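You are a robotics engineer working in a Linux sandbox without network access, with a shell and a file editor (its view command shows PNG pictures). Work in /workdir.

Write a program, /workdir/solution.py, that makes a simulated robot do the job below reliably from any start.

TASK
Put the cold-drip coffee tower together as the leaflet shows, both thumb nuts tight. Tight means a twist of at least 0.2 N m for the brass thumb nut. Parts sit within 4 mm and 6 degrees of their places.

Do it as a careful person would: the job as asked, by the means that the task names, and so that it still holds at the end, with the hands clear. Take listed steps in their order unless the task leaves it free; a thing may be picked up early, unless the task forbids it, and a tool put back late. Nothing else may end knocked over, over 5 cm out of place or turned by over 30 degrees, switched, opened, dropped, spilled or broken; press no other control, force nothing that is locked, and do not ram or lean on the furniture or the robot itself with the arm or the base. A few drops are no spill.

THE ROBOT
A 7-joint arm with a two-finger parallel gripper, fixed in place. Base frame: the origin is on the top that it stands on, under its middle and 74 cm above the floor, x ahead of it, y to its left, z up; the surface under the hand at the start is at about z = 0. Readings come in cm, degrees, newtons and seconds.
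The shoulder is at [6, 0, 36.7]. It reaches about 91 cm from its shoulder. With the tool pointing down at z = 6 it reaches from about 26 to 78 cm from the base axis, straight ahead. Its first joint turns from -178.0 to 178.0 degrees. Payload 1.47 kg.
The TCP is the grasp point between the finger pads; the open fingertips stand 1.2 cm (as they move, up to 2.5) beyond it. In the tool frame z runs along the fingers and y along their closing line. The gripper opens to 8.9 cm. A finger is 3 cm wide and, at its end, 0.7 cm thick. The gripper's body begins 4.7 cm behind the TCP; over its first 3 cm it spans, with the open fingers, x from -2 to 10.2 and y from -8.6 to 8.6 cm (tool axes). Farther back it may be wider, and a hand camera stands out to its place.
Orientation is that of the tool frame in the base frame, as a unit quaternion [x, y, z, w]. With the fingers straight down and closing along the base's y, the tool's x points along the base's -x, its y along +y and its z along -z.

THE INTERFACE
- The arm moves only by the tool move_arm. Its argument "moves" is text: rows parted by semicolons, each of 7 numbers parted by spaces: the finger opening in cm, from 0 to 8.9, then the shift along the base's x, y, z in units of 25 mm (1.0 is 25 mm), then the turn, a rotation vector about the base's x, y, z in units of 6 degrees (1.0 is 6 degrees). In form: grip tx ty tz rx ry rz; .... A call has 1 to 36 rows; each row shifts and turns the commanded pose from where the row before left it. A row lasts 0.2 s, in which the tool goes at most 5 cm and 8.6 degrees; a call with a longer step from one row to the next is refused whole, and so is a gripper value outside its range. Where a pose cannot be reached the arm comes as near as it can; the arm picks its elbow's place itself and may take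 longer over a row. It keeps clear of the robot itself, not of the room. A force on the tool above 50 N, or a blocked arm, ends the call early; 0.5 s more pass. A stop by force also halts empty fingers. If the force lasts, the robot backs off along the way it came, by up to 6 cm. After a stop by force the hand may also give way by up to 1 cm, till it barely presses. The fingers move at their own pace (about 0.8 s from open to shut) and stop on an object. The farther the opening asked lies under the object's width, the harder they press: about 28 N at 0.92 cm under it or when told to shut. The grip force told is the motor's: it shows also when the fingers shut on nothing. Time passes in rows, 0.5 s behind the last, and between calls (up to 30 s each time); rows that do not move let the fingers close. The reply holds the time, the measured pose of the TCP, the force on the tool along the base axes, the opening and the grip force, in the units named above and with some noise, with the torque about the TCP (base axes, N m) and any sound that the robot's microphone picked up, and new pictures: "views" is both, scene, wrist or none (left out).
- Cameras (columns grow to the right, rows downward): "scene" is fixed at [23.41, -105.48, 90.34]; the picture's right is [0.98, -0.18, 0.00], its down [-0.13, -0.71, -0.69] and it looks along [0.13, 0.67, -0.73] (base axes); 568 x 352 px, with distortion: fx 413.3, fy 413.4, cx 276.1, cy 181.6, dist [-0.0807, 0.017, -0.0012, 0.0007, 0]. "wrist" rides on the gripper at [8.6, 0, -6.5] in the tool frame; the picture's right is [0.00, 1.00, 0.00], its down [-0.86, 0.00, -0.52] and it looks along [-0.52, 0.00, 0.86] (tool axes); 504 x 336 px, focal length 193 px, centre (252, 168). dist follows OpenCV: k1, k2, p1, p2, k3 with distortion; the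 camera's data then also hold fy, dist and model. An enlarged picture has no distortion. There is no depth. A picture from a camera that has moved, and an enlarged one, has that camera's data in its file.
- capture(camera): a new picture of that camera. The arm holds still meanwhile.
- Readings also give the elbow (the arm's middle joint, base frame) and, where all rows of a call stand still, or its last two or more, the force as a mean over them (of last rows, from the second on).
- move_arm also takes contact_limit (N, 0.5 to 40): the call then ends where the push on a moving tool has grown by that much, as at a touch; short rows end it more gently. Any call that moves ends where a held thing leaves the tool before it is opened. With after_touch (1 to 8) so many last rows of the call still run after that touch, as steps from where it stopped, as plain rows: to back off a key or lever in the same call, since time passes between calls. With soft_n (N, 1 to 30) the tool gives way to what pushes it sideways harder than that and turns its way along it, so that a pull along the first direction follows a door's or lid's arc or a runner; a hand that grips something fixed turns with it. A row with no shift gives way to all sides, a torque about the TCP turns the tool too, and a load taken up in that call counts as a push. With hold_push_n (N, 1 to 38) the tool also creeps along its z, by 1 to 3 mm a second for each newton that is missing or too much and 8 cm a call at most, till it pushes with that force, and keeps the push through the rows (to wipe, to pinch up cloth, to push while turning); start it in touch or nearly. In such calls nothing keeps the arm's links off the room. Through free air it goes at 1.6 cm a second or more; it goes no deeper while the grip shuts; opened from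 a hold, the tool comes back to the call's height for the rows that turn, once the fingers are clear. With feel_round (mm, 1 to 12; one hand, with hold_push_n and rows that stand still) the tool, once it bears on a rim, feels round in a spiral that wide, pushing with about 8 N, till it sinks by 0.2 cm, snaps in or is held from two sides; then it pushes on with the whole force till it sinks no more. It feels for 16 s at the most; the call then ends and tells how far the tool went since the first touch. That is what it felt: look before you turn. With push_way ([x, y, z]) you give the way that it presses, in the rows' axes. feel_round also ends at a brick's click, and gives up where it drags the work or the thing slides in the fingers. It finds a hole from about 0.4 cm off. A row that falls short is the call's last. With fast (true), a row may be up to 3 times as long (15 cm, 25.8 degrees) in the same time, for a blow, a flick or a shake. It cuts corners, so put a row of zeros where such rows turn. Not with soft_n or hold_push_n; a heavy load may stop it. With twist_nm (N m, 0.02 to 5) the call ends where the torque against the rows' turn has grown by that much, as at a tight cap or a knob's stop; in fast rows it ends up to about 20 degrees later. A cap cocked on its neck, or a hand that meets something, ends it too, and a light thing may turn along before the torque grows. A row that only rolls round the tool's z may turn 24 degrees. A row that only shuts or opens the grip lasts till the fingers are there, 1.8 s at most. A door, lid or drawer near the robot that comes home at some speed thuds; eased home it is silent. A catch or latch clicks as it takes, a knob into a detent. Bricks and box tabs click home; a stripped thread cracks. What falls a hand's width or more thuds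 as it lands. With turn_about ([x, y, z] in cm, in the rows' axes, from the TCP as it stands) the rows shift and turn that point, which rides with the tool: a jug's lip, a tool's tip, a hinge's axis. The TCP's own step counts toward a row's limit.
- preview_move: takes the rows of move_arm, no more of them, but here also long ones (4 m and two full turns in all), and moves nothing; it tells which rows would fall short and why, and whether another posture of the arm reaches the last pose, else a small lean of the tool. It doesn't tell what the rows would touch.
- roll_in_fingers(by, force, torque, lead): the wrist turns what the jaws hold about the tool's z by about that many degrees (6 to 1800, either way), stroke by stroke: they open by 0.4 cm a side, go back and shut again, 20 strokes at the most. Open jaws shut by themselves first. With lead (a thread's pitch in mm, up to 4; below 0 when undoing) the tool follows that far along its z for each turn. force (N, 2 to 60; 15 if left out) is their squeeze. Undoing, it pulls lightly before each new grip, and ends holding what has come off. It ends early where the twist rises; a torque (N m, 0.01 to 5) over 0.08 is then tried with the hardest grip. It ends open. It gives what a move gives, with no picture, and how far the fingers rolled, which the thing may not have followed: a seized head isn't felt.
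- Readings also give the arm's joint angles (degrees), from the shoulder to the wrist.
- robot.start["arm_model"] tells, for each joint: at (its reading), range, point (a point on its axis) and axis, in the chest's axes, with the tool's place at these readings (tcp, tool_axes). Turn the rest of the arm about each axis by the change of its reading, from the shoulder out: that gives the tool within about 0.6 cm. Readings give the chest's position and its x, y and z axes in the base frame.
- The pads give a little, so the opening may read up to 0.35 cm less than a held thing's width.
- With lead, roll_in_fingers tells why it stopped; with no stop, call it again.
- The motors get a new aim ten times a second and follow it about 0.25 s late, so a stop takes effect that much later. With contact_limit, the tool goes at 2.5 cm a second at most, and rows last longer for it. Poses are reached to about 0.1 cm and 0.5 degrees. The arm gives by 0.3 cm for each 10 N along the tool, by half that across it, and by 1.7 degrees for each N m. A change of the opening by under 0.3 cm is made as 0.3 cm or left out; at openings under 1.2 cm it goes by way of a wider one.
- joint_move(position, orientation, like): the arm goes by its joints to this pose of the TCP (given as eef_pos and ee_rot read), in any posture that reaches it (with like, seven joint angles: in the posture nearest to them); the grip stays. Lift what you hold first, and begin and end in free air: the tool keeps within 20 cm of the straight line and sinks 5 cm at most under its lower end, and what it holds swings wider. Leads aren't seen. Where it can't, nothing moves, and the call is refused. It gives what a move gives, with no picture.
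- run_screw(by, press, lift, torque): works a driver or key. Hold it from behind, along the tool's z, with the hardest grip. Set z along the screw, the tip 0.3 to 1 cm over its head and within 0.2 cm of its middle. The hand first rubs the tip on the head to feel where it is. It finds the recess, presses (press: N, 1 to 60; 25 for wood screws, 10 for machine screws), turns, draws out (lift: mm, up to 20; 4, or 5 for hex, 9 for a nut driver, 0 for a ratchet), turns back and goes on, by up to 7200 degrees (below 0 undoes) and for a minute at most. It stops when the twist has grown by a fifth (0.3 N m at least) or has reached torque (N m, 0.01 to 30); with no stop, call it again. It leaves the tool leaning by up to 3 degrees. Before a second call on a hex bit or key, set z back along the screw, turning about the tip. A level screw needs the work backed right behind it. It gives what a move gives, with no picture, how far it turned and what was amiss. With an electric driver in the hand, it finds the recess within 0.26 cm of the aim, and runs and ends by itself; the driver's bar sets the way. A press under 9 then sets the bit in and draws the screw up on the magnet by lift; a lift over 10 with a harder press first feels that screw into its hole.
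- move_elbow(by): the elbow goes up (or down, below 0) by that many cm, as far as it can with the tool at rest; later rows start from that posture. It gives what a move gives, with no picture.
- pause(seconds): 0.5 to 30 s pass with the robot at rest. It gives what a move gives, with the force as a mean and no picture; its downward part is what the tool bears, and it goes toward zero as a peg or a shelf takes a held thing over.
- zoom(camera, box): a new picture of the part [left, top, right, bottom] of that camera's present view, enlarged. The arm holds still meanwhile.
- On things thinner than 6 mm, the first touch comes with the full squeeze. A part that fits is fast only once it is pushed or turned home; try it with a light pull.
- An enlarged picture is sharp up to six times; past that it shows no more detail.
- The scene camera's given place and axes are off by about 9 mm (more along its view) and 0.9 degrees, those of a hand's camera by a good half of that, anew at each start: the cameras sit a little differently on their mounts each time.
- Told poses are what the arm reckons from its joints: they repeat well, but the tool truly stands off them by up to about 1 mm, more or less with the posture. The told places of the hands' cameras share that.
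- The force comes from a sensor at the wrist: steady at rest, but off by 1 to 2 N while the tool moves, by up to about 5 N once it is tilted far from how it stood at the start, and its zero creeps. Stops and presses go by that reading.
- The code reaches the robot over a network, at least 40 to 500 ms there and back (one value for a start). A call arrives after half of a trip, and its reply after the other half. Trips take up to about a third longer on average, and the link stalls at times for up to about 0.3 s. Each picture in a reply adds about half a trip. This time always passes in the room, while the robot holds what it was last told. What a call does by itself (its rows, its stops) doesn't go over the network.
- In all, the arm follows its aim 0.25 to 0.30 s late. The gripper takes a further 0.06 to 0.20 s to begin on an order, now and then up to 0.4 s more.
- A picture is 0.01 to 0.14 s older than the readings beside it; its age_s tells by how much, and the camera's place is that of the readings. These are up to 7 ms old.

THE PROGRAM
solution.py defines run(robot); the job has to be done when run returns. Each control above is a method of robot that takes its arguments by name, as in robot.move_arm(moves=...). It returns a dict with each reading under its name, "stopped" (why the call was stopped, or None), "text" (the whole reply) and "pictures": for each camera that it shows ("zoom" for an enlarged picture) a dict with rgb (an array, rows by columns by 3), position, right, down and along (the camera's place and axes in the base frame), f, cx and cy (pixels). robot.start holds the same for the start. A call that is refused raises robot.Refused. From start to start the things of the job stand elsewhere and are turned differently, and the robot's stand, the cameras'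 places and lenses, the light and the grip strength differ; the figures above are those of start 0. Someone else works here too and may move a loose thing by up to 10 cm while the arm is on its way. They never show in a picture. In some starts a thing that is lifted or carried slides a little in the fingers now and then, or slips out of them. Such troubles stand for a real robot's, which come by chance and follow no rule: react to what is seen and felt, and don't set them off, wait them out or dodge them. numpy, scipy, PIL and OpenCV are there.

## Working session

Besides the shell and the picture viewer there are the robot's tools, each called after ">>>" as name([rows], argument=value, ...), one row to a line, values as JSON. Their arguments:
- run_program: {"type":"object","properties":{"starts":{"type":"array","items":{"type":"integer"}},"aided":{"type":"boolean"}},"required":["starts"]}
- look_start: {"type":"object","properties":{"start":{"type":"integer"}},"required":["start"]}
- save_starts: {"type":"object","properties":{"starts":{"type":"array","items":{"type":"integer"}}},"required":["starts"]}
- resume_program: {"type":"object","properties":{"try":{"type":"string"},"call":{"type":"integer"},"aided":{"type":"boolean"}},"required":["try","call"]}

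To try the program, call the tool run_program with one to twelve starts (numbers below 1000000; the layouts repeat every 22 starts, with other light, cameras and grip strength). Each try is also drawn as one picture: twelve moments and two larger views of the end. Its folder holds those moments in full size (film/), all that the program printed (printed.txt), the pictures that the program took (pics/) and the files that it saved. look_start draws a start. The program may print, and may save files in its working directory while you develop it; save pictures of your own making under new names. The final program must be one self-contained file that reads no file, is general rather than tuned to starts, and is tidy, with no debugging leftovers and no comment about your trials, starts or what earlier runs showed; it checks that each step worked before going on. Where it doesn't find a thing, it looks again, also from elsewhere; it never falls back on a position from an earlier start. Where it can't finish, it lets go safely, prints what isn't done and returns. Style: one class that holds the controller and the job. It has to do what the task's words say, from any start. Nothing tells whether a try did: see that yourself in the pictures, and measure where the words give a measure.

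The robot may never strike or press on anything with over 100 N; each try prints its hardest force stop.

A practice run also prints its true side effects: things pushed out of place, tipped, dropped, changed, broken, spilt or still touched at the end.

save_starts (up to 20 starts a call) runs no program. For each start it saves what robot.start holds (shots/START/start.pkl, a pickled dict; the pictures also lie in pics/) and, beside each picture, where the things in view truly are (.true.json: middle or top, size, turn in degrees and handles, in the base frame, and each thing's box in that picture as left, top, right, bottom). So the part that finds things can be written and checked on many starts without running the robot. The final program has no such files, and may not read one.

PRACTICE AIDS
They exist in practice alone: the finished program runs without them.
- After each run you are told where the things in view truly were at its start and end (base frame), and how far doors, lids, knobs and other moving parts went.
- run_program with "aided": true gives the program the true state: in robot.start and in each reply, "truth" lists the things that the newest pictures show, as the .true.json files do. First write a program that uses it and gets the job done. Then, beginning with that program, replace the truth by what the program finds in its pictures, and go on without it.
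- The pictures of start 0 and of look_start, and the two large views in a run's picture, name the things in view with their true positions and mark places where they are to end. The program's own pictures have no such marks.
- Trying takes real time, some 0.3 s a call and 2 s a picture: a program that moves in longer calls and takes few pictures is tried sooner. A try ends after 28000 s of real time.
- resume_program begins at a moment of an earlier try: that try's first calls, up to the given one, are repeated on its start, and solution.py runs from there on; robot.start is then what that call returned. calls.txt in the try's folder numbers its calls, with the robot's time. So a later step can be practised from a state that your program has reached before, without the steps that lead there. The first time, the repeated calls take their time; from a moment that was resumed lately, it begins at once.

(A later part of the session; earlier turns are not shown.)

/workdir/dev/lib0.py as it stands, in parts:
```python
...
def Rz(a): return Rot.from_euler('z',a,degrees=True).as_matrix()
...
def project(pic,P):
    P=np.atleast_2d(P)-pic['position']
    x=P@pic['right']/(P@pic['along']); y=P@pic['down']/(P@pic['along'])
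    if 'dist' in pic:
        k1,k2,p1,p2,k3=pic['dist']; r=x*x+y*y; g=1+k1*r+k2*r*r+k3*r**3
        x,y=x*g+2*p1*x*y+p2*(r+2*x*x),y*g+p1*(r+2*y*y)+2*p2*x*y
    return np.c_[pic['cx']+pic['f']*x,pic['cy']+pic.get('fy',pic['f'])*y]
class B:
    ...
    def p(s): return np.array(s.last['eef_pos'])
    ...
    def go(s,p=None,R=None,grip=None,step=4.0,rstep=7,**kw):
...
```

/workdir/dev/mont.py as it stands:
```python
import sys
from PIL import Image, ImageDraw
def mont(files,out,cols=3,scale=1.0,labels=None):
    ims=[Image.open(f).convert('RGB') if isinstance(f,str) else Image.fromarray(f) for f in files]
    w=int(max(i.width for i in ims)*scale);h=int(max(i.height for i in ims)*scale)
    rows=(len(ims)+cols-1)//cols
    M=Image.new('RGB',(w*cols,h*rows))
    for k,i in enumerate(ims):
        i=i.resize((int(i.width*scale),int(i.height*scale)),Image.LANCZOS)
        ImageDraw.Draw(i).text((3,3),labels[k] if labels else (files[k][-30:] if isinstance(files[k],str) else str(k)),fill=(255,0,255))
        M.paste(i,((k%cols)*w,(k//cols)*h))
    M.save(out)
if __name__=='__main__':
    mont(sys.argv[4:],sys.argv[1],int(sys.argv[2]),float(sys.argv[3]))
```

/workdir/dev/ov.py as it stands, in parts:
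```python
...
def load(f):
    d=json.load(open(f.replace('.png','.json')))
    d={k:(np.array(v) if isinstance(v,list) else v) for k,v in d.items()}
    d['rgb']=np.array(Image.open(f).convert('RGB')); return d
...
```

>>> run_program(starts=[18], aided=true)

```text
start 18: the program ran to its end; ended at 66 s after 37 calls; force stops 0; side effects: none; picture: runs/008_start18/film.png
truly, at the start (base frame, cm): coffee tower stand middle [39.6, -6.3, 12.1], turned 66.0 degrees; clear beaker middle [71.6, -14.2, 3.4], turned 87.0 degrees; dark shelf middle [52.4, -24.5, 0.7], turned -60.0 degrees; amber grounds cup middle [59.6, -13.5, 3.7], turned 131.0 degrees; coffee filter middle [58.8, 1.0, 3.0], turned 67.0 degrees; pale shelf middle [20.5, 16.2, 0.7], turned 115.0 degrees; blue water tank middle [35.1, 9.8, 4.6], turned -132.0 degrees; wooden tank lid middle [25.2, 29.5, 1.0], turned -152.0 degrees; brass drip valve middle [41.1, 19.1, 0.7], turned 154.0 degrees; brass thumb nut middle [62.0, -34.8, 0.8], turned 82.0 degrees; brass thumb nut middle [43.4, 11.1, 0.8], turned -58.0 degrees; wooden valve holder middle [32.9, 23.0, 2.0], turned 140.0 degrees
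truly, at the end (base frame, cm): coffee tower stand middle [39.6, -6.3, 12.1], turned 66.0 degrees; clear beaker middle [71.6, -14.2, 3.4], turned 87.0 degrees; dark shelf middle [52.4, -24.5, 0.7], turned -60.0 degrees; amber grounds cup middle [59.6, -13.5, 3.7], turned 131.0 degrees; coffee filter middle [58.8, 1.0, 3.0], turned 67.0 degrees; pale shelf middle [20.5, 16.2, 0.7], turned 115.0 degrees; blue water tank middle [35.1, 9.8, 4.6], turned -132.0 degrees; wooden tank lid middle [25.2, 29.5, 1.0], turned -152.0 degrees; brass drip valve middle [41.1, 19.1, 0.7], turned 154.0 degrees; brass thumb nut middle [62.0, -34.8, 0.8], turned 82.0 degrees; brass thumb nut middle [43.4, 11.1, 0.8], turned -58.0 degrees; wooden valve holder middle [32.9, 23.0, 2.0], turned 140.0 degrees
.8, 25.2, 52.2, -19.5] [-0.7, -0.1, -0.6] None
(30, 40, 38, 0, 31, 2.18) 23.0 [28.97, 19.3, 38.03] [9.4, -70.5, 24.1, 163.1, 36.1, 57.9, -28.0] [-0.3, -0.4, -0.6] None
(30, 40, 32, 90, 0, 2.76) 26.6 [28.98, 19.34, 32.03] [25.0, -34.5, 13.2, 148.1, 8.2, 66.1, -97.1] [-0.2, 0.2, 0.1] None
(22, 40, 32, 90, 0, 1.41) 27.8 [22.83, 14.06, 31.88] [26.6, -55.5, 10.5, 159.4, 9.0, 75.6, -99.9] [-0.1, 0.1, -0.3] None
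(22, 40, 20, 90, 0, 1.05) 29.2 [22.8, 14.16, 20.07] [29.2, -44.2, 14.2, 174.5, 12.7, 49.9, -98.5] [-0.4, -0.2, -0.3] None
(22, 40, 14, 90, 0, 0.77) 30.3 [22.96, 14.17, 14.08] [29.8, -27.3, 15.5, 178.2, 14.5, 29.2, -99.1] [-0.4, 0.1, 0.1] None
(22, 40, 32, 0, 0, 2.43) 33.6 [22.82, 14.17, 32.03] [7.4, -60.6, 25.0, 158.4, 22.1, 80.2, -23.6] [-0.3, -0.1, -0.1] None
(40, 20, 38, 0, 0, 2.0) 36.2 [43.6, 13.67, 37.95] [-15.1, -17.4, 31.0, 123.3, 9.2, 72.4, -8.2] [-0.4, 0.3, -0.2] None
(40, 0, 38, 0, 0, 1.09) 37.7 [45.92, -0.02, 38.03] [-23.6, -16.4, 20.8, 123.8, 6.4, 71.7, -5.4] [-0.2, 0.3, 0.1] None
0 0 0 would fall short: row 23, 24, 25, 26 (row 23: the arm would meet the robot's body; short by 1.0 cm and 0.0 degrees; no clear posture reaches the last pose from here; it does with the tool turned by [0.0, 30.0, 0.0] degrees about the base axes)
0 90 0 would fall short: row 20, 21, 22, 23, 24, 25, 26 (row 20: the arm would meet the robot's body; short by 0.6 cm and 0.0 degrees; no clear posture reaches the last pose from here)
0 170 0 would fall short: row 18, 19, 20, 21, 22, 23, 24, 25, 26 (row 18: the arm would meet the robot's body; short by 1.0 cm and 0.0 degrees; no clear posture reaches the last pose from here)
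45 0 0 would fall short: row 16, 17, 18, 19, 20, 21, 22, 23, 24, 25, 26 (row 16: the arm would meet the robot's body; short by 0.5 cm and 0.0 degrees; no clear posture reaches the last pose from here)
45 90 0 would fall short: row 15, 16, 17, 18, 19, 20, 21, 22, 23, 24, 25, 26 (row 15: the arm would meet the robot's body; short by 1.1 cm and 0.0 degrees; no clear posture reaches the last pose from here)
0 0 -15 would fall short: row 25, 26 (row 25: the arm would meet the robot's body; short by 1.2 cm and 0.0 degrees; no clear posture reaches the last pose from here; it does with the tool turned by [-10.0, 11.0, 3.0] degrees about the base axes)
0 90 -10 would fall short: row 22, 23, 24, 25, 26 (row 22: the arm would meet the robot's body; short by 1.3 cm and 0.0 degrees; no clear posture reaches the last pose from here)
0 0 -25 every row is in reach
```

```bash
cd /workdir; head -16 runs/008_start18/printed.txt | cut -c1-170
```

```text
start 0.0 [45.9, -6.13, 33.53] [-96.6, -52.5, 66.7, 125.3, 47.0, 84.5, 132.2] [0.0, 0.0, 0.0] None
up 1.2 [45.98, -0.02, 40.0] [-89.9, -53.3, 60.1, 117.2, 44.2, 94.6, 140.7] [0.1, -0.2, -0.4] None
turn 4.5 [46.0, -0.01, 40.0] [-74.7, -35.8, 57.6, 119.1, 30.1, 83.2, 68.3] [-0.2, 0.0, -0.4] None
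turn 7.8 [46.0, -0.04, 39.97] [-55.4, -23.5, 46.4, 120.0, 17.2, 77.5, -5.5] [-0.3, 0.0, -0.2] None
out 8.8 [46.01, 0.02, 40.02] [-52.7, -23.1, 44.3, 120.5, 16.5, 76.7, -14.6] [-0.2, 0.1, -0.2] None
stay 9.7 [46.0, 0.02, 40.01] [-52.8, -23.1, 44.4, 120.5, 16.5, 76.7, -14.6] [-0.3, -0.1, 0.0] None
stay 10.6 [46.0, 0.02, 40.01] [-52.8, -23.1, 44.4, 120.5, 16.5, 76.7, -14.6] [-0.2, 0.1, -0.2] None
stay 11.5 [46.0, 0.02, 40.01] [-52.8, -23.1, 44.4, 120.5, 16.5, 76.7, -14.6] [-0.3, 0.1, -0.1] None
same 12.3 [46.0, -0.07, 39.99] [-54.9, -23.3, 45.9, 120.1, 17.0, 77.4, -15.2] [-0.2, -0.2, -0.1] None
same 13.3 [46.0, 0.01, 40.0] [-54.6, -23.8, 45.9, 120.4, 17.0, 77.0, -15.4] [-0.4, 0.2, -0.1] None
same 14.2 [46.01, 0.01, 40.0] [-54.7, -23.5, 45.9, 120.2, 17.0, 77.2, -15.2] [0.0, -0.1, -0.2] None
(60, 0, 38, 0, 0, 1.41) 16.1 [66.04, 0.05, 38.03] [-33.4, 34.3, 50.5, 72.5, -25.6, 84.9, 14.4] [-0.5, 0.1, -0.1] None
(70, 0, 38, 0, 31, 1.18) 17.7 [75.9, -0.01, 37.98] [-39.2, 31.8, 50.0, 88.8, -36.4, 41.6, 21.1] [-0.2, 0.0, -0.7] None
(30, 0, 38, 0, 31, 2.98) 21.0 [35.99, -0.01, 37.91] [-19.5, -67.4, 16.0, 164.8, 25.2, 52.2, -19.5] [-0.7, -0.1, -0.6] None
(30, 40, 38, 0, 31, 2.18) 23.0 [28.97, 19.3, 38.03] [9.4, -70.5, 24.1, 163.1, 36.1, 57.9, -28.0] [-0.3, -0.4, -0.6] None
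(30, 40, 32, 90, 0, 2.76) 26.6 [28.98, 19.34, 32.03] [25.0, -34.5, 13.2, 148.1, 8.2, 66.1, -97.1] [-0.2, 0.2, 0.1] None
```

```bash
cd /workdir; cat > solution.py <<'E'
import sys,pickle,time; sys.path.insert(0,'/workdir/dev')
from lib0 import *
def pol(r,az,z): return np.array([6+r*np.cos(np.radians(az)),r*np.sin(np.radians(az)),z])
def cam_out(az,rel=0,tilt=0): return Rz(az)@Rot.from_euler('y',-tilt,degrees=True).as_matrix()@Rz(rel)@np.diag([1.,-1,-1])
def run(robot):
    b=B(robot); log=[]; t0=time.time()
    def st(n): print(n,b.last['time'],b.last['eef_pos'],b.last['joint angles'],b.last['stopped'],round(time.time()-t0,1))
    def keep(tag,r):
        pic=list(r['pictures'].values())[0]
        log.append(dict(tag=tag,pic=pic,**{k:b.last[k] for k in ('eef_pos','ee_rot','joint angles','gripper_width')}))
    def zoom(tag,box): keep(tag,robot.zoom(camera='wrist',box=box))
    s=b.scene; g=s['position']-s['along']*s['position'][2]/s['along'][2]
    az=np.degrees(np.arctan2(g[1],g[0]-6)); print(g,az)
    st('start')
    b.go(b.p+[0,0,38-b.p[2]])
    a0=np.degrees(np.arctan2(b.p[1],b.p[0]-6))
    b.go(pol(42,(az+a0)/2,38),Rz((az-a0)/2)@b.R); b.go(pol(42,az,38),Rz((az-a0)/2)@b.R); st('there')
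    sg=np.sign(b.last['joint angles'][6])
    b.go(R=Rz(sg*100)@b.R,rstep=8.5); b.go(R=cam_out(az),rstep=8.5); st('out')
    b.last=robot.move_elbow(by=30); st('elbow')
    for k,(r,da,z,t) in enumerate(((42,0,38,0),(45,20,38,10),(72,0,38,31),(45,-20,38,10))):
        b.go(pol(r,az+da,z),cam_out(az+da,0,t)); st('station')
        keep(f'wide{k}',robot.capture(camera='wrist'))
        if k in (0,2):
            y=0 if k==0 else 50
            zoom(f'tile{k}',[20,y,272,y+168]); zoom(f'tile{k}',[232,y,484,y+168])
        if k==2:
            zoom('finger',[60,190,228,302]); zoom('finger',[276,190,444,302])
            b.go(grip=3.0); b.last=robot.pause(seconds=0.5); zoom('finger',[168,175,336,287]); b.go(grip=8.9)
    pickle.dump((robot.start,log),open('log.pkl','wb'))
E
```

```text
(no output)
```

>>> run_program(starts=[0,3,8,13,15,16], aided=true)

```text
start 0: the program ran to its end; ended at 24 s after 24 calls; force stops 0; side effects: none; picture: runs/009_start0/film.png
truly, at the start (base frame, cm): coffee tower stand middle [44.1, -34.7, 12.1], turned -40.0 degrees; clear beaker middle [20.6, -28.3, 3.4], turned -139.0 degrees; dark shelf middle [24.4, -8.8, 0.7], turned 6.0 degrees; amber grounds cup middle [26.2, -40.3, 3.7], turned 59.0 degrees; coffee filter middle [34.4, -43.2, 3.0], turned 123.0 degrees; pale shelf middle [64.7, -45.8, 0.7], turned -26.0 degrees; blue water tank middle [37.3, -53.7, 4.6], turned 146.0 degrees; wooden tank lid middle [54.1, -51.5, 1.0], turned -138.0 degrees; brass drip valve middle [58.2, -63.3, 0.7], turned 170.0 degrees; brass thumb nut middle [29.5, -47.0, 0.8], turned 146.0 degrees; brass thumb nut middle [57.7, -31.0, 0.8], turned 131.0 degrees; wooden valve holder middle [48.4, -61.9, 2.0], turned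 -40.0 degrees
truly, at the end (base frame, cm): coffee tower stand middle [44.1, -34.7, 12.1], turned -40.0 degrees; clear beaker middle [20.6, -28.3, 3.4], turned -139.0 degrees; dark shelf middle [24.4, -8.8, 0.7], turned 6.0 degrees; amber grounds cup middle [26.2, -40.3, 3.7], turned 59.0 degrees; coffee filter middle [34.4, -43.2, 3.0], turned 123.0 degrees; pale shelf middle [64.7, -45.8, 0.7], turned -26.0 degrees; blue water tank middle [37.3, -53.7, 4.6], turned 146.0 degrees; wooden tank lid middle [54.1, -51.5, 1.0], turned -138.0 degrees; brass drip valve middle [58.2, -63.3, 0.7], turned 170.0 degrees; brass thumb nut middle [29.5, -47.0, 0.8], turned 146.0 degrees; brass thumb nut middle [57.7, -31.0, 0.8], turned 131.0 degrees
[ 3.91812835e+01 -2.16026221e+01 -1.42108547e-14] -33.066075677379565
start 0.0 [38.7, -32.27, 30.58] [-45.8, -0.7, 1.2, 121.3, 0.0, 59.3, 135.4] None 0.0
there 3.3 [41.29, -22.91, 38.03] [-39.3, -11.1, 5.8, 119.9, 1.2, 71.1, 134.5] None 2.5
out 8.2 [41.28, -22.88, 38.05] [-26.8, -11.1, -5.6, 119.9, -1.3, 71.2, 1.0] None 6.5
elbow 9.2 [41.28, -22.91, 38.04] [-26.8, -11.1, -5.6, 119.9, -1.3, 71.2, 1.2] None 7.2
station 10.1 [41.15, -22.91, 38.04] [-26.9, -11.1, -5.9, 119.9, -0.8, 71.4, 0.8] None 7.8
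station 12.2 [49.89, -10.21, 37.89] [-16.9, -12.7, 3.6, 124.4, 0.6, 58.4, -0.7] None 11.7
station 15.1 [66.32, -39.29, 38.02] [-30.3, 26.9, -3.5, 84.6, 2.7, 37.2, -1.5] None 14.8
station 23.3 [33.05, -35.95, 38.04] [-37.5, -13.5, -14.1, 124.6, -4.5, 58.4, 3.6] None 24.6

start 3: the program ran to its end; ended at 24 s after 24 calls; force stops 0; side effects: none; picture: runs/009_start3/film.png
truly, at the start (base frame, cm): coffee tower stand middle [43.1, 20.4, 12.1], turned 81.0 degrees; clear beaker middle [36.7, 37.4, 3.4], turned 44.0 degrees; dark shelf middle [77.1, 24.2, 0.7], turned -155.0 degrees; amber grounds cup middle [81.0, 37.1, 3.7], turned 122.0 degrees; coffee filter middle [67.0, 37.1, 3.0], turned -89.0 degrees; pale shelf middle [22.5, 8.8, 0.7], turned -180.0 degrees; blue water tank middle [55.4, 40.6, 4.6], turned -72.0 degrees; wooden tank lid middle [25.7, 21.3, 1.0], turned -137.0 degrees; brass drip valve middle [26.9, 45.0, 2.7], turned 158.0 degrees; brass thumb nut middle [58.5, 22.0, 0.8], turned -96.0 degrees; brass thumb nut middle [64.3, 31.0, 0.8], turned 177.0 degrees; leaflet middle [70.7, -8.2, 13.3], turned -171.0 degrees
truly, at the end (base frame, cm): coffee tower stand middle [43.1, 20.4, 12.1], turned 81.0 degrees; clear beaker middle [36.7, 37.4, 3.4], turned 44.0 degrees; dark shelf middle [77.1, 24.2, 0.7], turned -155.0 degrees; amber grounds cup middle [81.0, 37.1, 3.7], turned 122.0 degrees; coffee filter middle [67.0, 37.1, 3.0], turned -89.0 degrees; pale shelf middle [22.5, 8.8, 0.7], turned -180.0 degrees; blue water tank middle [55.4, 40.6, 4.6], turned -72.0 degrees; wooden tank lid middle [25.7, 21.3, 1.0], turned -137.0 degrees; brass drip valve middle [26.9, 45.0, 2.7], turned 158.0 degrees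; brass thumb nut middle [58.5, 22.0, 0.8], turned -96.0 degrees; brass thumb nut middle [64.3, 31.0, 0.8], turned 177.0 degrees; leaflet middle [70.7, -8.2, 13.3], turned -171.0 degrees
[39.161675  23.8106875  0.       ] 35.67903658652888
start 0.0 [52.98, 7.0, 36.6] [106.1, -32.0, -81.8, 109.2, -32.4, 77.9, -146.8] None 0.0
there 3.5 [40.13, 24.54, 38.0] [111.9, -29.8, -62.8, 118.5, -27.1, 77.8, -148.7] None 2.6
out 9.1 [40.15, 24.51, 37.97] [78.3, -14.2, -38.5, 119.6, -9.4, 72.1, 8.1] None 7.2
elbow 10.0 [40.16, 24.52, 38.01] [78.3, -14.2, -38.5, 119.5, -9.3, 72.1, 8.0] None 7.9
station 10.9 [40.16, 24.52, 38.01] [78.3, -14.2, -38.5, 119.5, -9.3, 72.1, 8.0] None 8.5
station 13.1 [31.25, 37.2, 38.04] [88.2, -15.4, -29.4, 124.8, -9.5, 58.7, 7.6] None 12.2
station 15.8 [64.56, 41.96, 38.01] [63.1, 31.9, -36.2, 82.9, 27.7, 41.2, -15.8] None 15.2
station 23.8 [49.32, 12.08, 37.98] [70.0, -20.6, -48.3, 124.2, -18.7, 60.8, 14.6] None 24.8

start 8: the program ran to its end; ended at 23 s after 24 calls; force stops 0; side effects: none; picture: runs/009_start8/film.png
truly, at the start (base frame, cm): coffee tower stand middle [41.7, 23.5, 12.1], turned 89.0 degrees; clear beaker middle [55.2, 14.4, 3.4], turned -53.0 degrees; dark shelf middle [71.8, 18.2, 0.7], turned -15.0 degrees; amber grounds cup middle [81.5, 29.1, 3.7], turned 118.0 degrees; coffee filter middle [70.6, 28.5, 3.0], turned -118.0 degrees; pale shelf middle [22.2, 15.0, 0.7], turned 165.0 degrees; blue water tank middle [55.8, 27.3, 4.6], turned -80.0 degrees; wooden tank lid middle [26.2, 29.7, 1.0], turned -114.0 degrees; brass drip valve middle [14.0, 30.3, 0.7], turned -44.0 degrees; brass thumb nut middle [51.7, 38.8, 0.8], turned -84.0 degrees; brass thumb nut middle [39.3, 41.7, 0.8], turned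 87.0 degrees; leaflet middle [77.1, -5.4, 13.3], turned -177.0 degrees
truly, at the end (base frame, cm): coffee tower stand middle [41.7, 23.5, 12.1], turned 89.0 degrees; clear beaker middle [55.2, 14.4, 3.4], turned -53.0 degrees; dark shelf middle [71.8, 18.2, 0.7], turned -15.0 degrees; amber grounds cup middle [81.5, 29.1, 3.7], turned 118.0 degrees; coffee filter middle [70.6, 28.5, 3.0], turned -118.0 degrees; pale shelf middle [22.2, 15.0, 0.7], turned 165.0 degrees; blue water tank middle [55.8, 27.3, 4.6], turned -80.0 degrees; wooden tank lid middle [26.2, 29.7, 1.0], turned -114.0 degrees; brass drip valve middle [14.0, 30.3, 0.7], turned -44.0 degrees; brass thumb nut middle [51.7, 38.8, 0.8], turned -84.0 degrees; brass thumb nut middle [39.3, 41.7, 0.8], turned 87.0 degrees; leaflet middle [77.1, -5.4, 13.3], turned -177.0 degrees
[54.20425497 26.48099973  0.        ] 28.78218592391229
start 0.0 [46.09, -4.52, 26.09] [-94.7, -51.5, 76.1, 132.7, 52.4, 73.5, 133.3] None 0.0
there 4.0 [42.77, 20.15, 38.0] [-65.7, -54.9, 64.8, 116.1, 47.7, 93.4, 133.8] None 2.9
out 9.4 [42.81, 20.21, 38.02] [-35.0, -21.3, 55.3, 119.3, 18.3, 74.2, -15.5] None 7.3
elbow 10.4 [42.8, 20.21, 38.02] [-29.8, -19.0, 51.5, 119.5, 15.7, 73.3, -13.1] None 8.0
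station 11.2 [42.78, 20.21, 38.0] [-29.6, -19.4, 51.4, 119.8, 15.6, 73.0, -13.5] None 8.6
station 13.0 [35.65, 33.89, 37.93] [-15.0, -24.6, 55.4, 123.6, 24.4, 62.8, -18.8] None 12.2
station 15.5 [69.19, 34.66, 38.07] [-6.2, 36.1, 47.8, 81.6, -36.9, 44.4, 19.6] None 15.2
station 22.7 [50.49, 6.83, 38.08] [-45.1, -20.5, 47.7, 124.2, 18.5, 60.6, -14.5] None 25.0

start 13: the program ran to its end; ended at 24 s after 24 calls; force stops 0; side effects: none; picture: runs/009_start13/film.png
truly, at the start (base frame, cm): coffee tower stand middle [41.2, -12.0, 12.1], turned 130.0 degrees; clear beaker middle [54.3, -32.7, 3.4], turned 43.0 degrees; dark shelf middle [59.2, -25.3, 0.7], turned 140.0 degrees; amber grounds cup middle [58.9, 5.1, 3.7], turned -21.0 degrees; coffee filter middle [71.0, -21.0, 3.0], turned -3.0 degrees; pale shelf middle [25.4, 12.4, 0.7], turned 140.0 degrees; blue water tank middle [36.0, 14.8, 4.6], turned -11.0 degrees; wooden tank lid middle [28.6, 31.4, 1.0], turned -24.0 degrees; brass drip valve middle [42.0, 25.2, 0.8], turned -131.0 degrees; brass thumb nut middle [28.4, -3.3, 0.8], turned 6.0 degrees; brass thumb nut middle [43.0, 11.6, 0.8], turned 28.0 degrees; wooden valve holder middle [39.9, 22.9, 2.0], turned 139.0 degrees
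truly, at the end (base frame, cm): coffee tower stand middle [41.2, -12.0, 12.1], turned 130.0 degrees; clear beaker middle [54.3, -32.7, 3.4], turned 43.0 degrees; dark shelf middle [59.2, -25.3, 0.7], turned 140.0 degrees; amber grounds cup middle [58.9, 5.1, 3.7], turned -21.0 degrees; coffee filter middle [71.0, -21.0, 3.0], turned -3.0 degrees; pale shelf middle [25.4, 12.4, 0.7], turned 140.0 degrees; blue water tank middle [36.0, 14.8, 4.6], turned -11.0 degrees; wooden tank lid middle [28.6, 31.4, 1.0], turned -24.0 degrees; brass drip valve middle [42.0, 25.2, 0.8], turned -131.0 degrees; brass thumb nut middle [28.4, -3.3, 0.8], turned 6.0 degrees; brass thumb nut middle [43.0, 11.6, 0.8], turned 28.0 degrees; leaflet middle [52.0, -53.4, 13.3], turned 131.0 degrees
[44.54187644 -6.45810531  0.        ] -9.512157061122634
start 0.0 [42.42, 11.55, 33.96] [72.8, -26.9, -48.2, 131.5, -21.2, 68.6, -144.1] None 0.0
there 4.1 [47.42, -6.87, 37.95] [61.0, -25.9, -59.9, 119.3, -22.7, 75.4, -143.1] None 3.3
out 9.3 [47.43, -6.88, 37.93] [30.3, -14.0, -36.0, 120.0, -8.6, 71.6, 7.6] None 7.5
elbow 10.1 [47.43, -6.87, 37.93] [30.4, -14.0, -36.0, 120.0, -8.6, 71.6, 7.5] None 8.1
station 10.9 [47.44, -6.9, 38.03] [30.4, -14.0, -36.0, 119.8, -8.6, 71.8, 7.5] None 8.8
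station 13.3 [50.25, 8.05, 37.96] [40.7, -14.9, -27.6, 124.8, -8.7, 58.7, 6.2] None 13.0
station 16.5 [76.95, -11.77, 38.04] [17.5, 31.3, -35.3, 83.4, 26.7, 40.7, -15.2] None 16.4
station 24.3 [45.16, -22.21, 37.95] [22.2, -19.7, -46.2, 124.4, -17.4, 60.1, 13.6] None 26.5

start 15: the program ran to its end; ended at 22 s after 24 calls; force stops 0; side effects: none; picture: runs/009_start15/film.png
truly, at the start (base frame, cm): coffee tower stand middle [45.9, 4.3, 12.1], turned -159.0 degrees; clear beaker middle [68.9, 18.4, 3.4], turned 30.0 degrees; dark shelf middle [79.8, 8.8, 0.7], turned -108.0 degrees; amber grounds cup middle [48.6, 20.5, 3.7], turned 19.0 degrees; coffee filter middle [59.8, 18.7, 3.0], turned 22.0 degrees; pale shelf middle [23.0, -1.5, 0.7], turned 159.0 degrees; blue water tank middle [28.0, 15.3, 4.6], turned -129.0 degrees; wooden tank lid middle [17.9, 12.5, 1.0], turned 81.0 degrees; brass drip valve middle [41.4, 20.6, 0.7], turned 161.0 degrees; brass thumb nut middle [25.1, 25.3, 0.8], turned 15.0 degrees; brass thumb nut middle [66.6, 9.4, 0.8], turned 166.0 degrees; leaflet middle [73.0, -23.8, 13.3], turned 173.0 degrees
truly, at the end (base frame, cm): coffee tower stand middle [45.9, 4.3, 12.1], turned -159.0 degrees; clear beaker middle [68.9, 18.4, 3.4], turned 30.0 degrees; dark shelf middle [79.8, 8.8, 0.7], turned -108.0 degrees; amber grounds cup middle [48.6, 20.5, 3.7], turned 19.0 degrees; coffee filter middle [59.8, 18.7, 3.0], turned 22.0 degrees; pale shelf middle [23.0, -1.5, 0.7], turned 159.0 degrees; blue water tank middle [28.0, 15.3, 4.6], turned -129.0 degrees; wooden tank lid middle [17.9, 12.5, 1.0], turned 81.0 degrees; brass drip valve middle [41.4, 20.6, 0.7], turned 161.0 degrees; brass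 thumb nut middle [25.1, 25.3, 0.8], turned 15.0 degrees; brass thumb nut middle [66.6, 9.4, 0.8], turned 166.0 degrees; leaflet middle [73.0, -23.8, 13.3], turned 173.0 degrees
[38.8725812  -3.09870465  0.        ] -5.385023415657655
start 0.0 [45.88, -6.58, 34.83] [-97.6, -52.7, 65.4, 123.6, 46.4, 86.5, 131.7] None 0.0
there 2.6 [47.87, -3.91, 38.0] [-97.0, -50.3, 65.4, 116.5, 44.4, 89.9, 133.4] None 1.7
out 8.1 [47.84, -3.95, 38.01] [-64.4, -19.3, 51.9, 119.5, 15.6, 73.3, -13.7] None 4.9
elbow 9.2 [47.83, -3.95, 38.01] [-57.1, -16.8, 46.2, 119.7, 12.5, 72.5, -10.8] None 5.6
station 10.0 [47.84, -3.96, 38.03] [-57.1, -17.1, 45.9, 120.1, 13.1, 72.1, -10.8] None 6.1
station 11.9 [49.51, 11.49, 37.91] [-42.8, -21.4, 50.9, 123.8, 20.0, 61.6, -15.6] None 8.9
station 14.7 [77.7, -6.9, 38.02] [-36.5, 33.7, 41.6, 82.2, -31.9, 42.8, 17.5] None 11.2
station 22.1 [46.66, -19.24, 38.08] [-69.0, -17.4, 39.3, 124.4, 13.6, 59.6, -10.6] None 18.2

start 16: the program ran to its end; ended at 24 s after 24 calls; force stops 0; side effects: none; picture: runs/009_start16/film.png
truly, at the start (base frame, cm): coffee tower stand middle [53.6, 25.5, 12.1], turned -85.0 degrees; clear beaker middle [82.0, 36.6, 3.4], turned 175.0 degrees; dark shelf middle [72.6, 24.5, 0.7], turned -160.0 degrees; amber grounds cup middle [50.8, 41.5, 3.7], turned -9.0 degrees; coffee filter middle [54.1, 7.8, 3.0], turned 10.0 degrees; pale shelf middle [31.4, 9.6, 0.7], turned -163.0 degrees; blue water tank middle [12.1, 27.6, 4.6], turned -174.0 degrees; wooden tank lid middle [24.4, 25.2, 1.0], turned 9.0 degrees; brass drip valve middle [35.2, 22.2, 0.7], turned 53.0 degrees; brass thumb nut middle [41.9, 41.0, 0.8], turned 9.0 degrees; brass thumb nut middle [62.5, 41.4, 0.8], turned 31.0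 degrees
truly, at the end (base frame, cm): coffee tower stand middle [53.6, 25.5, 12.1], turned -85.0 degrees; clear beaker middle [82.0, 36.6, 3.4], turned 175.0 degrees; dark shelf middle [72.6, 24.5, 0.7], turned -160.0 degrees; amber grounds cup middle [50.8, 41.5, 3.7], turned -9.0 degrees; coffee filter middle [54.1, 7.8, 3.0], turned 10.0 degrees; pale shelf middle [31.4, 9.6, 0.7], turned -163.0 degrees; blue water tank middle [12.1, 27.6, 4.6], turned -174.0 degrees; wooden tank lid middle [24.4, 25.2, 1.0], turned 9.0 degrees; brass drip valve middle [35.2, 22.2, 0.7], turned 53.0 degrees; brass thumb nut middle [41.9, 41.0, 0.8], turned 9.0 degrees; brass thumb nut middle [62.5, 41.4, 0.8], turned 31.0 degrees; leaflet middle [80.4, -2.0, 13.3], turned 178.0 degrees
[54.60051976 20.97586356  0.        ] 23.344907768384793
start 0.0 [44.45, -15.13, 33.41] [-60.4, -13.7, 36.3, 127.3, 8.9, 64.1, 151.2] None 0.0
there 4.3 [44.6, 16.63, 38.12] [-37.5, -20.1, 53.3, 119.4, 16.4, 73.6, 144.4] None 2.5
out 9.4 [44.58, 16.59, 38.06] [-14.1, -13.5, 33.9, 119.7, 7.9, 71.8, -6.9] None 5.7
elbow 10.3 [44.59, 16.59, 38.07] [-14.1, -13.5, 33.9, 119.7, 7.9, 71.8, -6.7] None 6.1
station 11.1 [44.51, 16.68, 37.95] [-14.1, -13.6, 34.0, 120.0, 8.0, 71.7, -6.7] None 6.5
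station 13.1 [38.7, 30.93, 38.03] [-2.3, -17.8, 41.4, 124.3, 13.8, 59.6, -10.8] None 9.4
station 15.7 [72.13, 28.46, 38.0] [-1.7, 30.9, 32.6, 83.1, -24.2, 40.5, 13.4] None 11.7
station 23.4 [50.85, 2.64, 38.04] [-24.3, -14.7, 25.1, 124.7, 8.1, 58.8, -6.1] None 18.4
```

```bash
cd /workdir; ls runs; ls -l --time-style=full-iso runs/*/log.pkl
```

```text
002_start1
003_start1
004_start1
005_start1
006_start1
007_start18
008_start18
009_start0
009_start13
009_start15
009_start16
009_start3
009_start8
-rw-r--r-- 1 agent agent 4104910 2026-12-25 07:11:50.715537815 +0000 runs/007_start18/log.pkl
-rw-r--r-- 1 agent agent 6705859 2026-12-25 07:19:35.159516957 +0000 runs/009_start0/log.pkl
-rw-r--r-- 1 agent agent 6705865 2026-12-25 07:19:34.863516970 +0000 runs/009_start13/log.pkl
-rw-r--r-- 1 agent agent 6705855 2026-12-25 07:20:00.779515807 +0000 runs/009_start15/log.pkl
-rw-r--r-- 1 agent agent 6705730 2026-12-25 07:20:02.891515712 +0000 runs/009_start16/log.pkl
-rw-r--r-- 1 agent agent 6705860 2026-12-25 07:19:35.075516961 +0000 runs/009_start3/log.pkl
-rw-r--r-- 1 agent agent 6705853 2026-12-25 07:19:34.811516973 +0000 runs/009_start8/log.pkl
```

```bash
cd /workdir; cat > /tmp/a.py <<'E'
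import sys,pickle; sys.path.insert(0,'/workdir/dev')
from mont import mont
ims=[];lab=[]
for s in (3,16):
    start,log=pickle.load(open(f'runs/009_start{s}/log.pkl','rb'))
    for l in log:
        if l['tag'] not in ('wide3',) and not (s==16 and l['tag']=='finger'): ims.append(l['pic']['rgb']); lab.append(f"{s} {l['tag']}")
mont(ims,'v/a.png',4,.9,lab)
E
python3 /tmp/a.py
```

```text
(no output)
```

View /workdir/v/a.png

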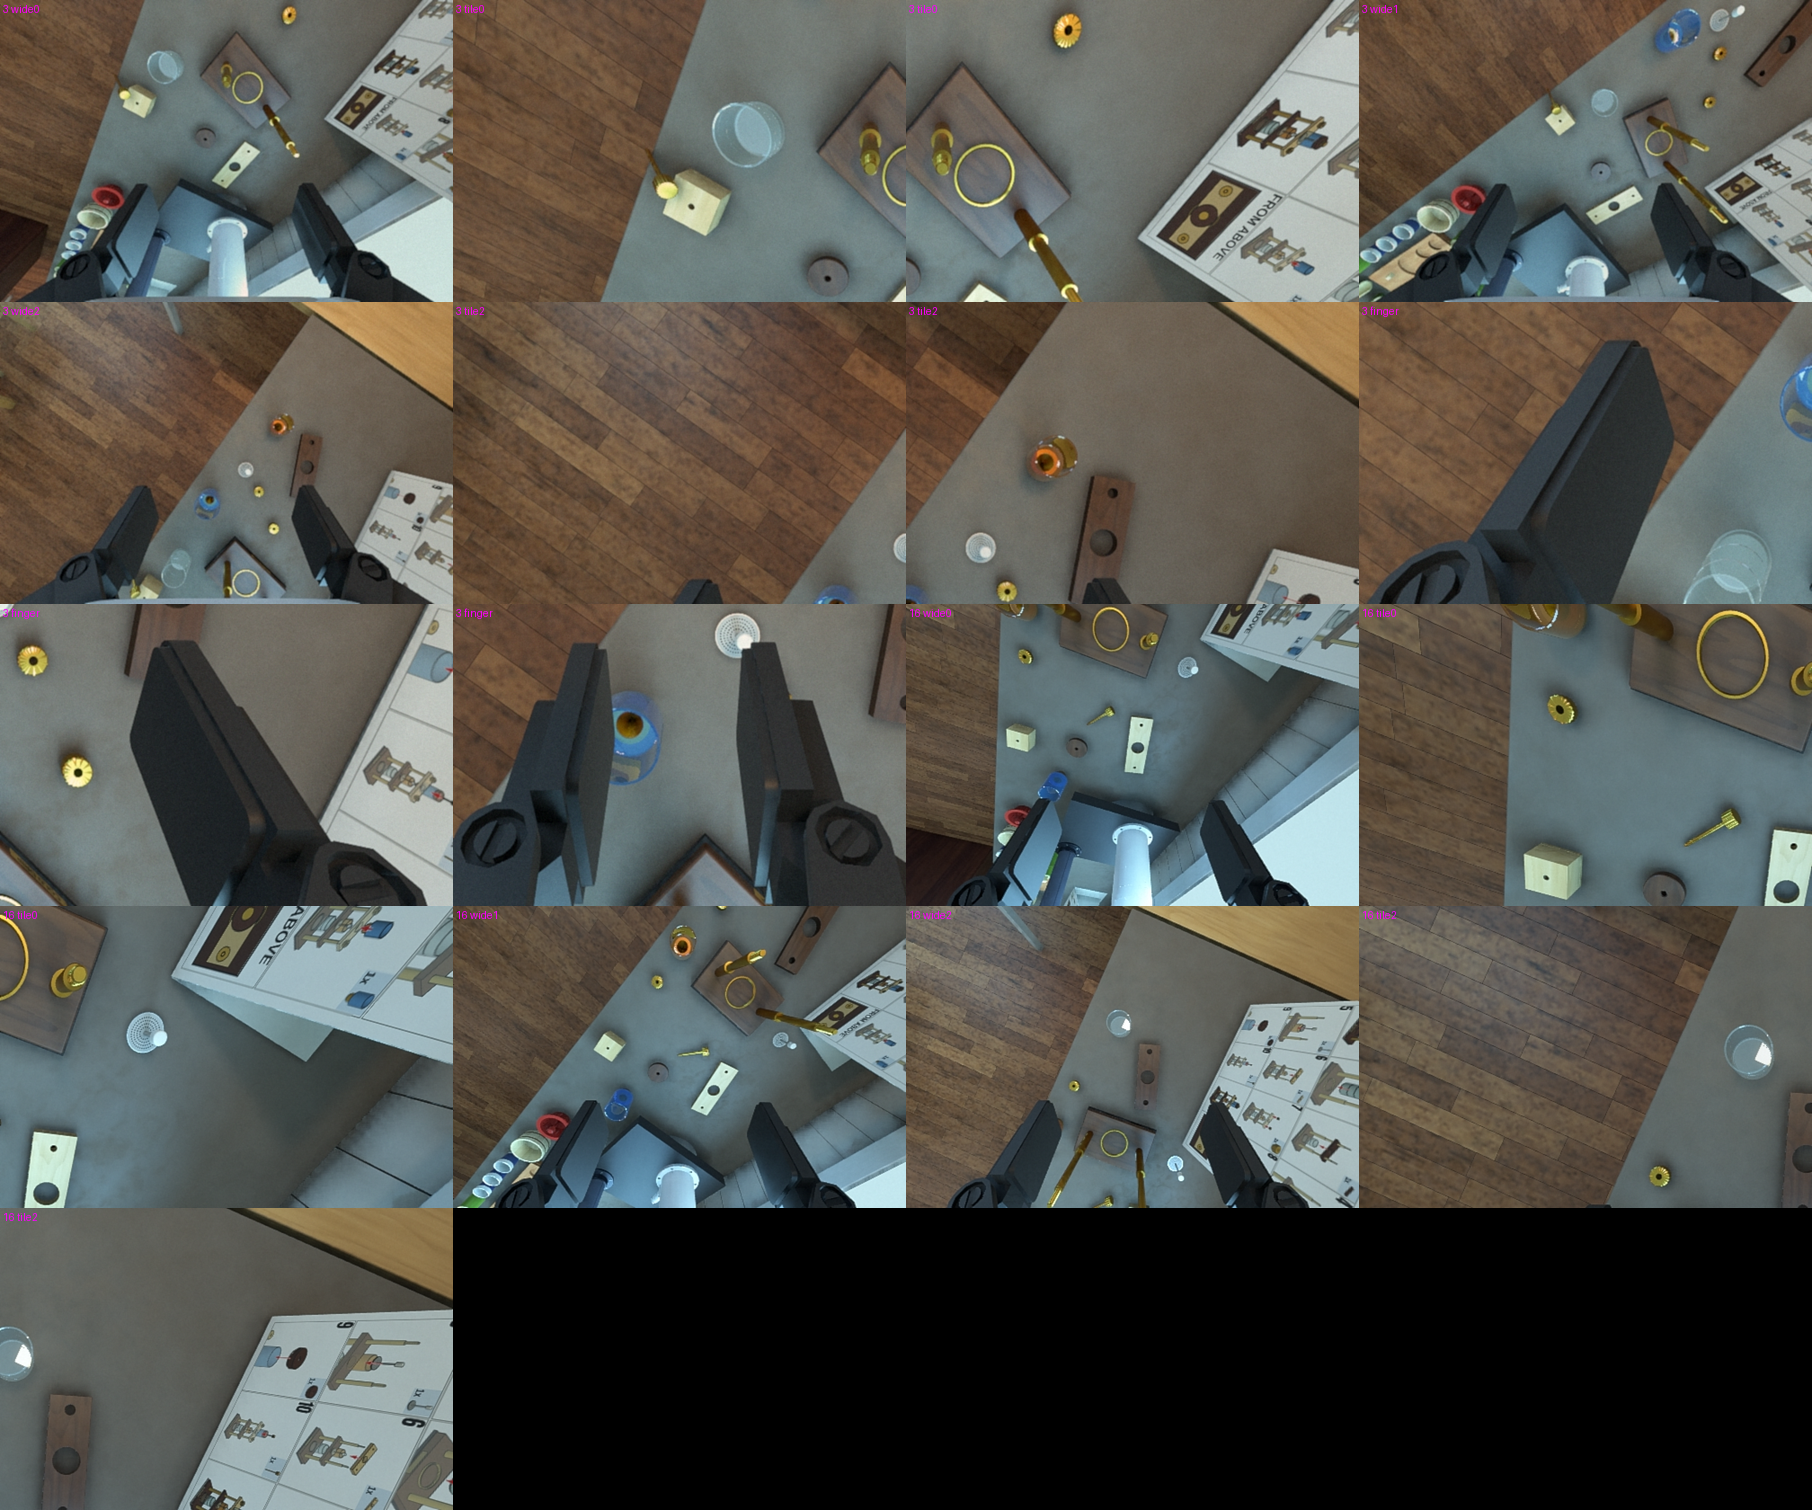

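```bash
cd /workdir; cat > /tmp/a.py <<'E'
import sys,pickle; sys.path.insert(0,'/workdir/dev')
from ov import *; from mont import mont
from scipy.optimize import least_squares
import glob
fs=sorted(glob.glob('runs/006_start1/pics/*zoom.png')); P=[load(f) for f in fs[:18]]
st=np.array([46.7,30.4,0]); u=Rz(100)[:,0]
# hand-read points (picture, pixel, world)
obs=[(14,(343,16),st-7*u+[0,0,24.2]),(17,(341,18),st+7*u+[0,0,24.2]),(9,(390,93),[45.2,15.3,1.6]),(10,(395,67),[61.9,26.1,1.6]),(11,(381,25),[22,39.5,4]),(7,(370,74),[32.2,39.4,1.9]),(2,(341,130),[74.6,17.6,1.4]),(5,(345,127),[26.4,11.7,1.4]),(4,(352,212),[59.1,39.6,.2])]
def cor(p,x):
    R=Rot.from_rotvec(x[3:]/100).as_matrix(); q=dict(p); q['position']=p['position']+x[:3]
    for k in('right','down','along'): q[k]=R@p[k]
    return q
r=least_squares(lambda x:np.concatenate([project(cor(P[i],x),np.array(w,float))[0]-uv for i,uv,w in obs]+[x*.3]),np.zeros(6)); print(r.x.round(2),r.fun.round(1))
P=[cor(p,r.x) for p in P]
def circ(i,c,l,rr,vc=None):
    # left and right ends of a horizontal circle -> radius and height over the axis c
    p=P[i]; m=(np.array(l)+rr)/2
    z=least_squares(lambda z:project(p,np.r_[c[:2],z[0]])[0]-m,[3.]).x[0]
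    d=(np.r_[c[:2],z]-p['position'])@p['along']; w=np.r_[c[:2],z]-p['position']
    return round(z,2),round(np.linalg.norm(np.array(l)-rr)/2*d/p['f']*np.sqrt(1-(w@p['right'])**2/(w@w)),3)
A=st-7*u;Bp=st+7*u
print('post foot',circ(12,A,(324,188),(407,188)),circ(15,Bp,(303,174),(384,178)))
print('shoulder',circ(13,A,(308,154),(391,154)),circ(16,Bp,(298,150),(380,153)))
print('upper',circ(14,A,(318,126),(374,126)),circ(17,Bp,(308,121),(362,123)))
print('stud',circ(14,A,(326,22),(362,22)),circ(14,A,(331,16),(356,16)))
print('ring',circ(0,st,(261,248),(339,251)))
c=np.array([59.9,14.6]); print('cup rim',circ(3,c,(252,36),(452,22)),'bottom',circ(3,c,(268,178),(464,166)),'neck',circ(3,c,(309,232),(442,222)),'neck foot',circ(3,c,(325,255),(430,247)))
c=np.array([59.1,39.6]); print('filter',circ(4,c,(253,209),(449,213)),'knob low',circ(4,c,(322,62),(391,63)),'stem',circ(4,c,(340,150),(365,150)))
c=np.array([73.4,31.3]); print('beaker',circ(1,c,(215,42),(471,24)),'in',circ(1,c,(226,41),(461,25)),'foot',circ(1,c,(242,226),(486,210)))
c=np.array([26.6,29]); print('tank',circ(17,c,(297,114),(498,116)),'bottom',circ(6,c,(246,188),(428,188)),'neck',circ(6,c,(290,243),(389,243)))
c=np.array([32.2,39.4]); print('lid',circ(7,c,(220,72),(521,88)),'low',circ(7,c,(217,118),(517,135)),'hole',circ(7,c,(343,75),(398,78)))
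c=np.array([61.9,26.1]); print('nut',circ(10,c,(314,70),(478,68)),'low',circ(10,c,(317,118),(479,116)),'hole',circ(10,c,(369,67),(421,67)))
E
python3 /tmp/a.py
```

```text
[ 0.83  1.74  0.46 -1.61 -1.7   1.18] [-7.2  0.3  9.   0.8  0.7  1.1 -1.3 -0.2 -0.9 -0.9 -1.  -0.1  1.9  0.1
  3.1  1.  -1.6 -1.6  0.2  0.5  0.1 -0.5 -0.5  0.4]
post foot (np.float64(2.22), np.float64(0.95)) (np.float64(2.34), np.float64(0.938))
shoulder (np.float64(11.36), np.float64(0.964)) (np.float64(11.36), np.float64(0.954))
upper (np.float64(21.38), np.float64(0.635)) (np.float64(21.39), np.float64(0.628))
stud (np.float64(24.05), np.float64(0.402)) (np.float64(24.2), np.float64(0.279))
ring (np.float64(2.67), np.float64(3.456))
cup rim (np.float64(7.36), np.float64(2.519)) bottom (np.float64(2.66), np.float64(2.533)) neck (np.float64(0.76), np.float64(1.738)) neck foot (np.float64(-0.06), np.float64(1.379))
filter (np.float64(0.18), np.float64(2.042)) knob low (np.float64(4.48), np.float64(0.7)) stem (np.float64(1.97), np.float64(0.258))
beaker (np.float64(6.52), np.float64(2.926)) in (np.float64(6.52), np.float64(2.686)) foot (np.float64(0.21), np.float64(2.905))
tank (np.float64(9.07), np.float64(2.905)) bottom (np.float64(2.67), np.float64(2.864)) neck (np.float64(0.56), np.float64(1.574))
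lid (np.float64(1.76), np.float64(2.89)) low (np.float64(0.61), np.float64(2.898)) hole (np.float64(1.84), np.float64(0.528))
nut (np.float64(1.55), np.float64(1.354)) low (np.float64(0.46), np.float64(1.346)) hole (np.float64(1.59), np.float64(0.429))
```

```bash
cd /workdir; cat > /tmp/a.py <<'E'
import sys,pickle; sys.path.insert(0,'/workdir/dev')
import numpy as np,cv2
for s in (3,16,8,13):
    start,log=pickle.load(open(f'runs/009_start{s}/log.pkl','rb'))
    w=[l for l in log if l['tag']=='wide2'][0]['pic']
    for l in log:
        if l['tag'] in('tile2','finger') and l['gripper_width']>8:
            z=l['pic']; k=w['f']/z['f']
            M=np.array([[k,0,w['cx']-.5+k*(.5-z['cx'])],[0,k,w['cy']-.5+k*(.5-z['cy'])]])
            a=cv2.warpAffine(w['rgb'][...,1].astype(np.float32),M,(504,336),flags=cv2.WARP_INVERSE_MAP|cv2.INTER_CUBIC)
            b=cv2.GaussianBlur(z['rgb'][...,1].astype(np.float32),(0,0),.5/k)
            c,W=cv2.findTransformECC(b,a,np.eye(2,3,dtype=np.float32),cv2.MOTION_AFFINE)
            sh=W@[252,168,1]-[252,168]
            print(s,l['tag'],round(1/k,2),z['f'],z['cx'],z['cy'],'shift in wide px',(sh*k).round(2),'scale',W[0,0].round(4),W[1,1].round(4),round(c,3),'noise',np.median(np.abs(cv2.Laplacian(z['rgb'][...,1].astype(np.float32),-1))), (z['position']-w['position']).round(2),z['rgb'].mean().round(),a.mean().round(),b.mean().round())
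E
python3 /tmp/a.py
```

```text
3 tile2 2.0 385.6 464.0 236.0 shift in wide px [-0.11 -0.14] scale 1.0003 1.0012 0.983 noise 4.0 [-0.04  0.01  0.04] 82.0 81.0 81.0
3 tile2 2.0 385.6 40.0 236.0 shift in wide px [-0.18 -0.17] scale 0.9994 1.0011 0.993 noise 4.0 [-0.08  0.    0.01] 92.0 97.0 93.0
3 finger 3.0 578.4 576.0 -66.0 shift in wide px [-0.07 -0.01] scale 0.9988 1.0 0.995 noise 4.0 [-0.09 -0.01  0.01] 84.0 74.0 85.0
3 finger 3.0 578.4 -72.0 -66.0 shift in wide px [-0.11  0.01] scale 0.9965 1.0027 0.992 noise 4.0 [-0.08 -0.02  0.  ] 100.0 94.0 102.0
16 tile2 2.0 385.6 464.0 236.0 shift in wide px [-0.17 -0.29] scale 1.0005 1.0014 0.99 noise 3.0 [-0.03  0.03  0.05] 85.0 97.0 86.0
16 tile2 2.0 385.6 40.0 236.0 shift in wide px [-0.04 -0.41] scale 1.0016 1.0027 0.995 noise 3.0 [-0.04  0.03  0.04] 111.0 121.0 114.0
16 finger 3.0 578.4 576.0 -66.0 shift in wide px [ 0.03 -0.12] scale 0.9981 0.9991 0.99 noise 3.0 [-0.05  0.03  0.05] 78.0 83.0 80.0
16 finger 3.0 578.4 -72.0 -66.0 shift in wide px [-0.04 -0.15] scale 1.0009 1.0015 0.995 noise 3.0 [-0.05  0.03  0.05] 115.0 122.0 119.0
8 tile2 2.0 385.6 464.0 236.0 shift in wide px [0.17 0.04] scale 0.9985 0.9992 0.995 noise 2.0 [-0.02  0.   -0.02] 103.0 84.0 102.0
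8 tile2 2.0 385.6 40.0 236.0 shift in wide px [ 0.36 -0.21] scale 1.0016 1.0021 0.996 noise 2.0 [-0.05 -0.02  0.02] 120.0 102.0 122.0
8 finger 3.0 578.4 576.0 -66.0 shift in wide px [ 0.17 -0.29] scale 1.0 1.0016 0.984 noise 2.0 [-0.06 -0.02  0.01] 93.0 74.0 94.0
8 finger 3.0 578.4 -72.0 -66.0 shift in wide px [ 0.15 -0.05] scale 1.0002 1.0027 0.994 noise 2.0 [-0.06 -0.01  0.01] 122.0 102.0 124.0
13 tile2 2.0 385.6 464.0 236.0 shift in wide px [0.04 0.02] scale 1.0002 1.0001 0.992 noise 4.0 [-0.01 -0.01  0.  ] 81.0 86.0 80.0
13 tile2 2.0 385.6 40.0 236.0 shift in wide px [-0.01  0.03] scale 0.9995 1.0003 0.996 noise 4.0 [-0.01 -0.01 -0.01] 89.0 102.0 91.0
13 finger 3.0 578.4 576.0 -66.0 shift in wide px [-0.03  0.02] scale 1.0004 0.9979 0.993 noise 4.0 [-0.01 -0.01 -0.01] 77.0 79.0 77.0
13 finger 3.0 578.4 -72.0 -66.0 shift in wide px [-0.07  0.06] scale 0.9984 1.0015 0.994 noise 4.0 [-0.01 -0.02 -0.01] 94.0 98.0 96.0
```

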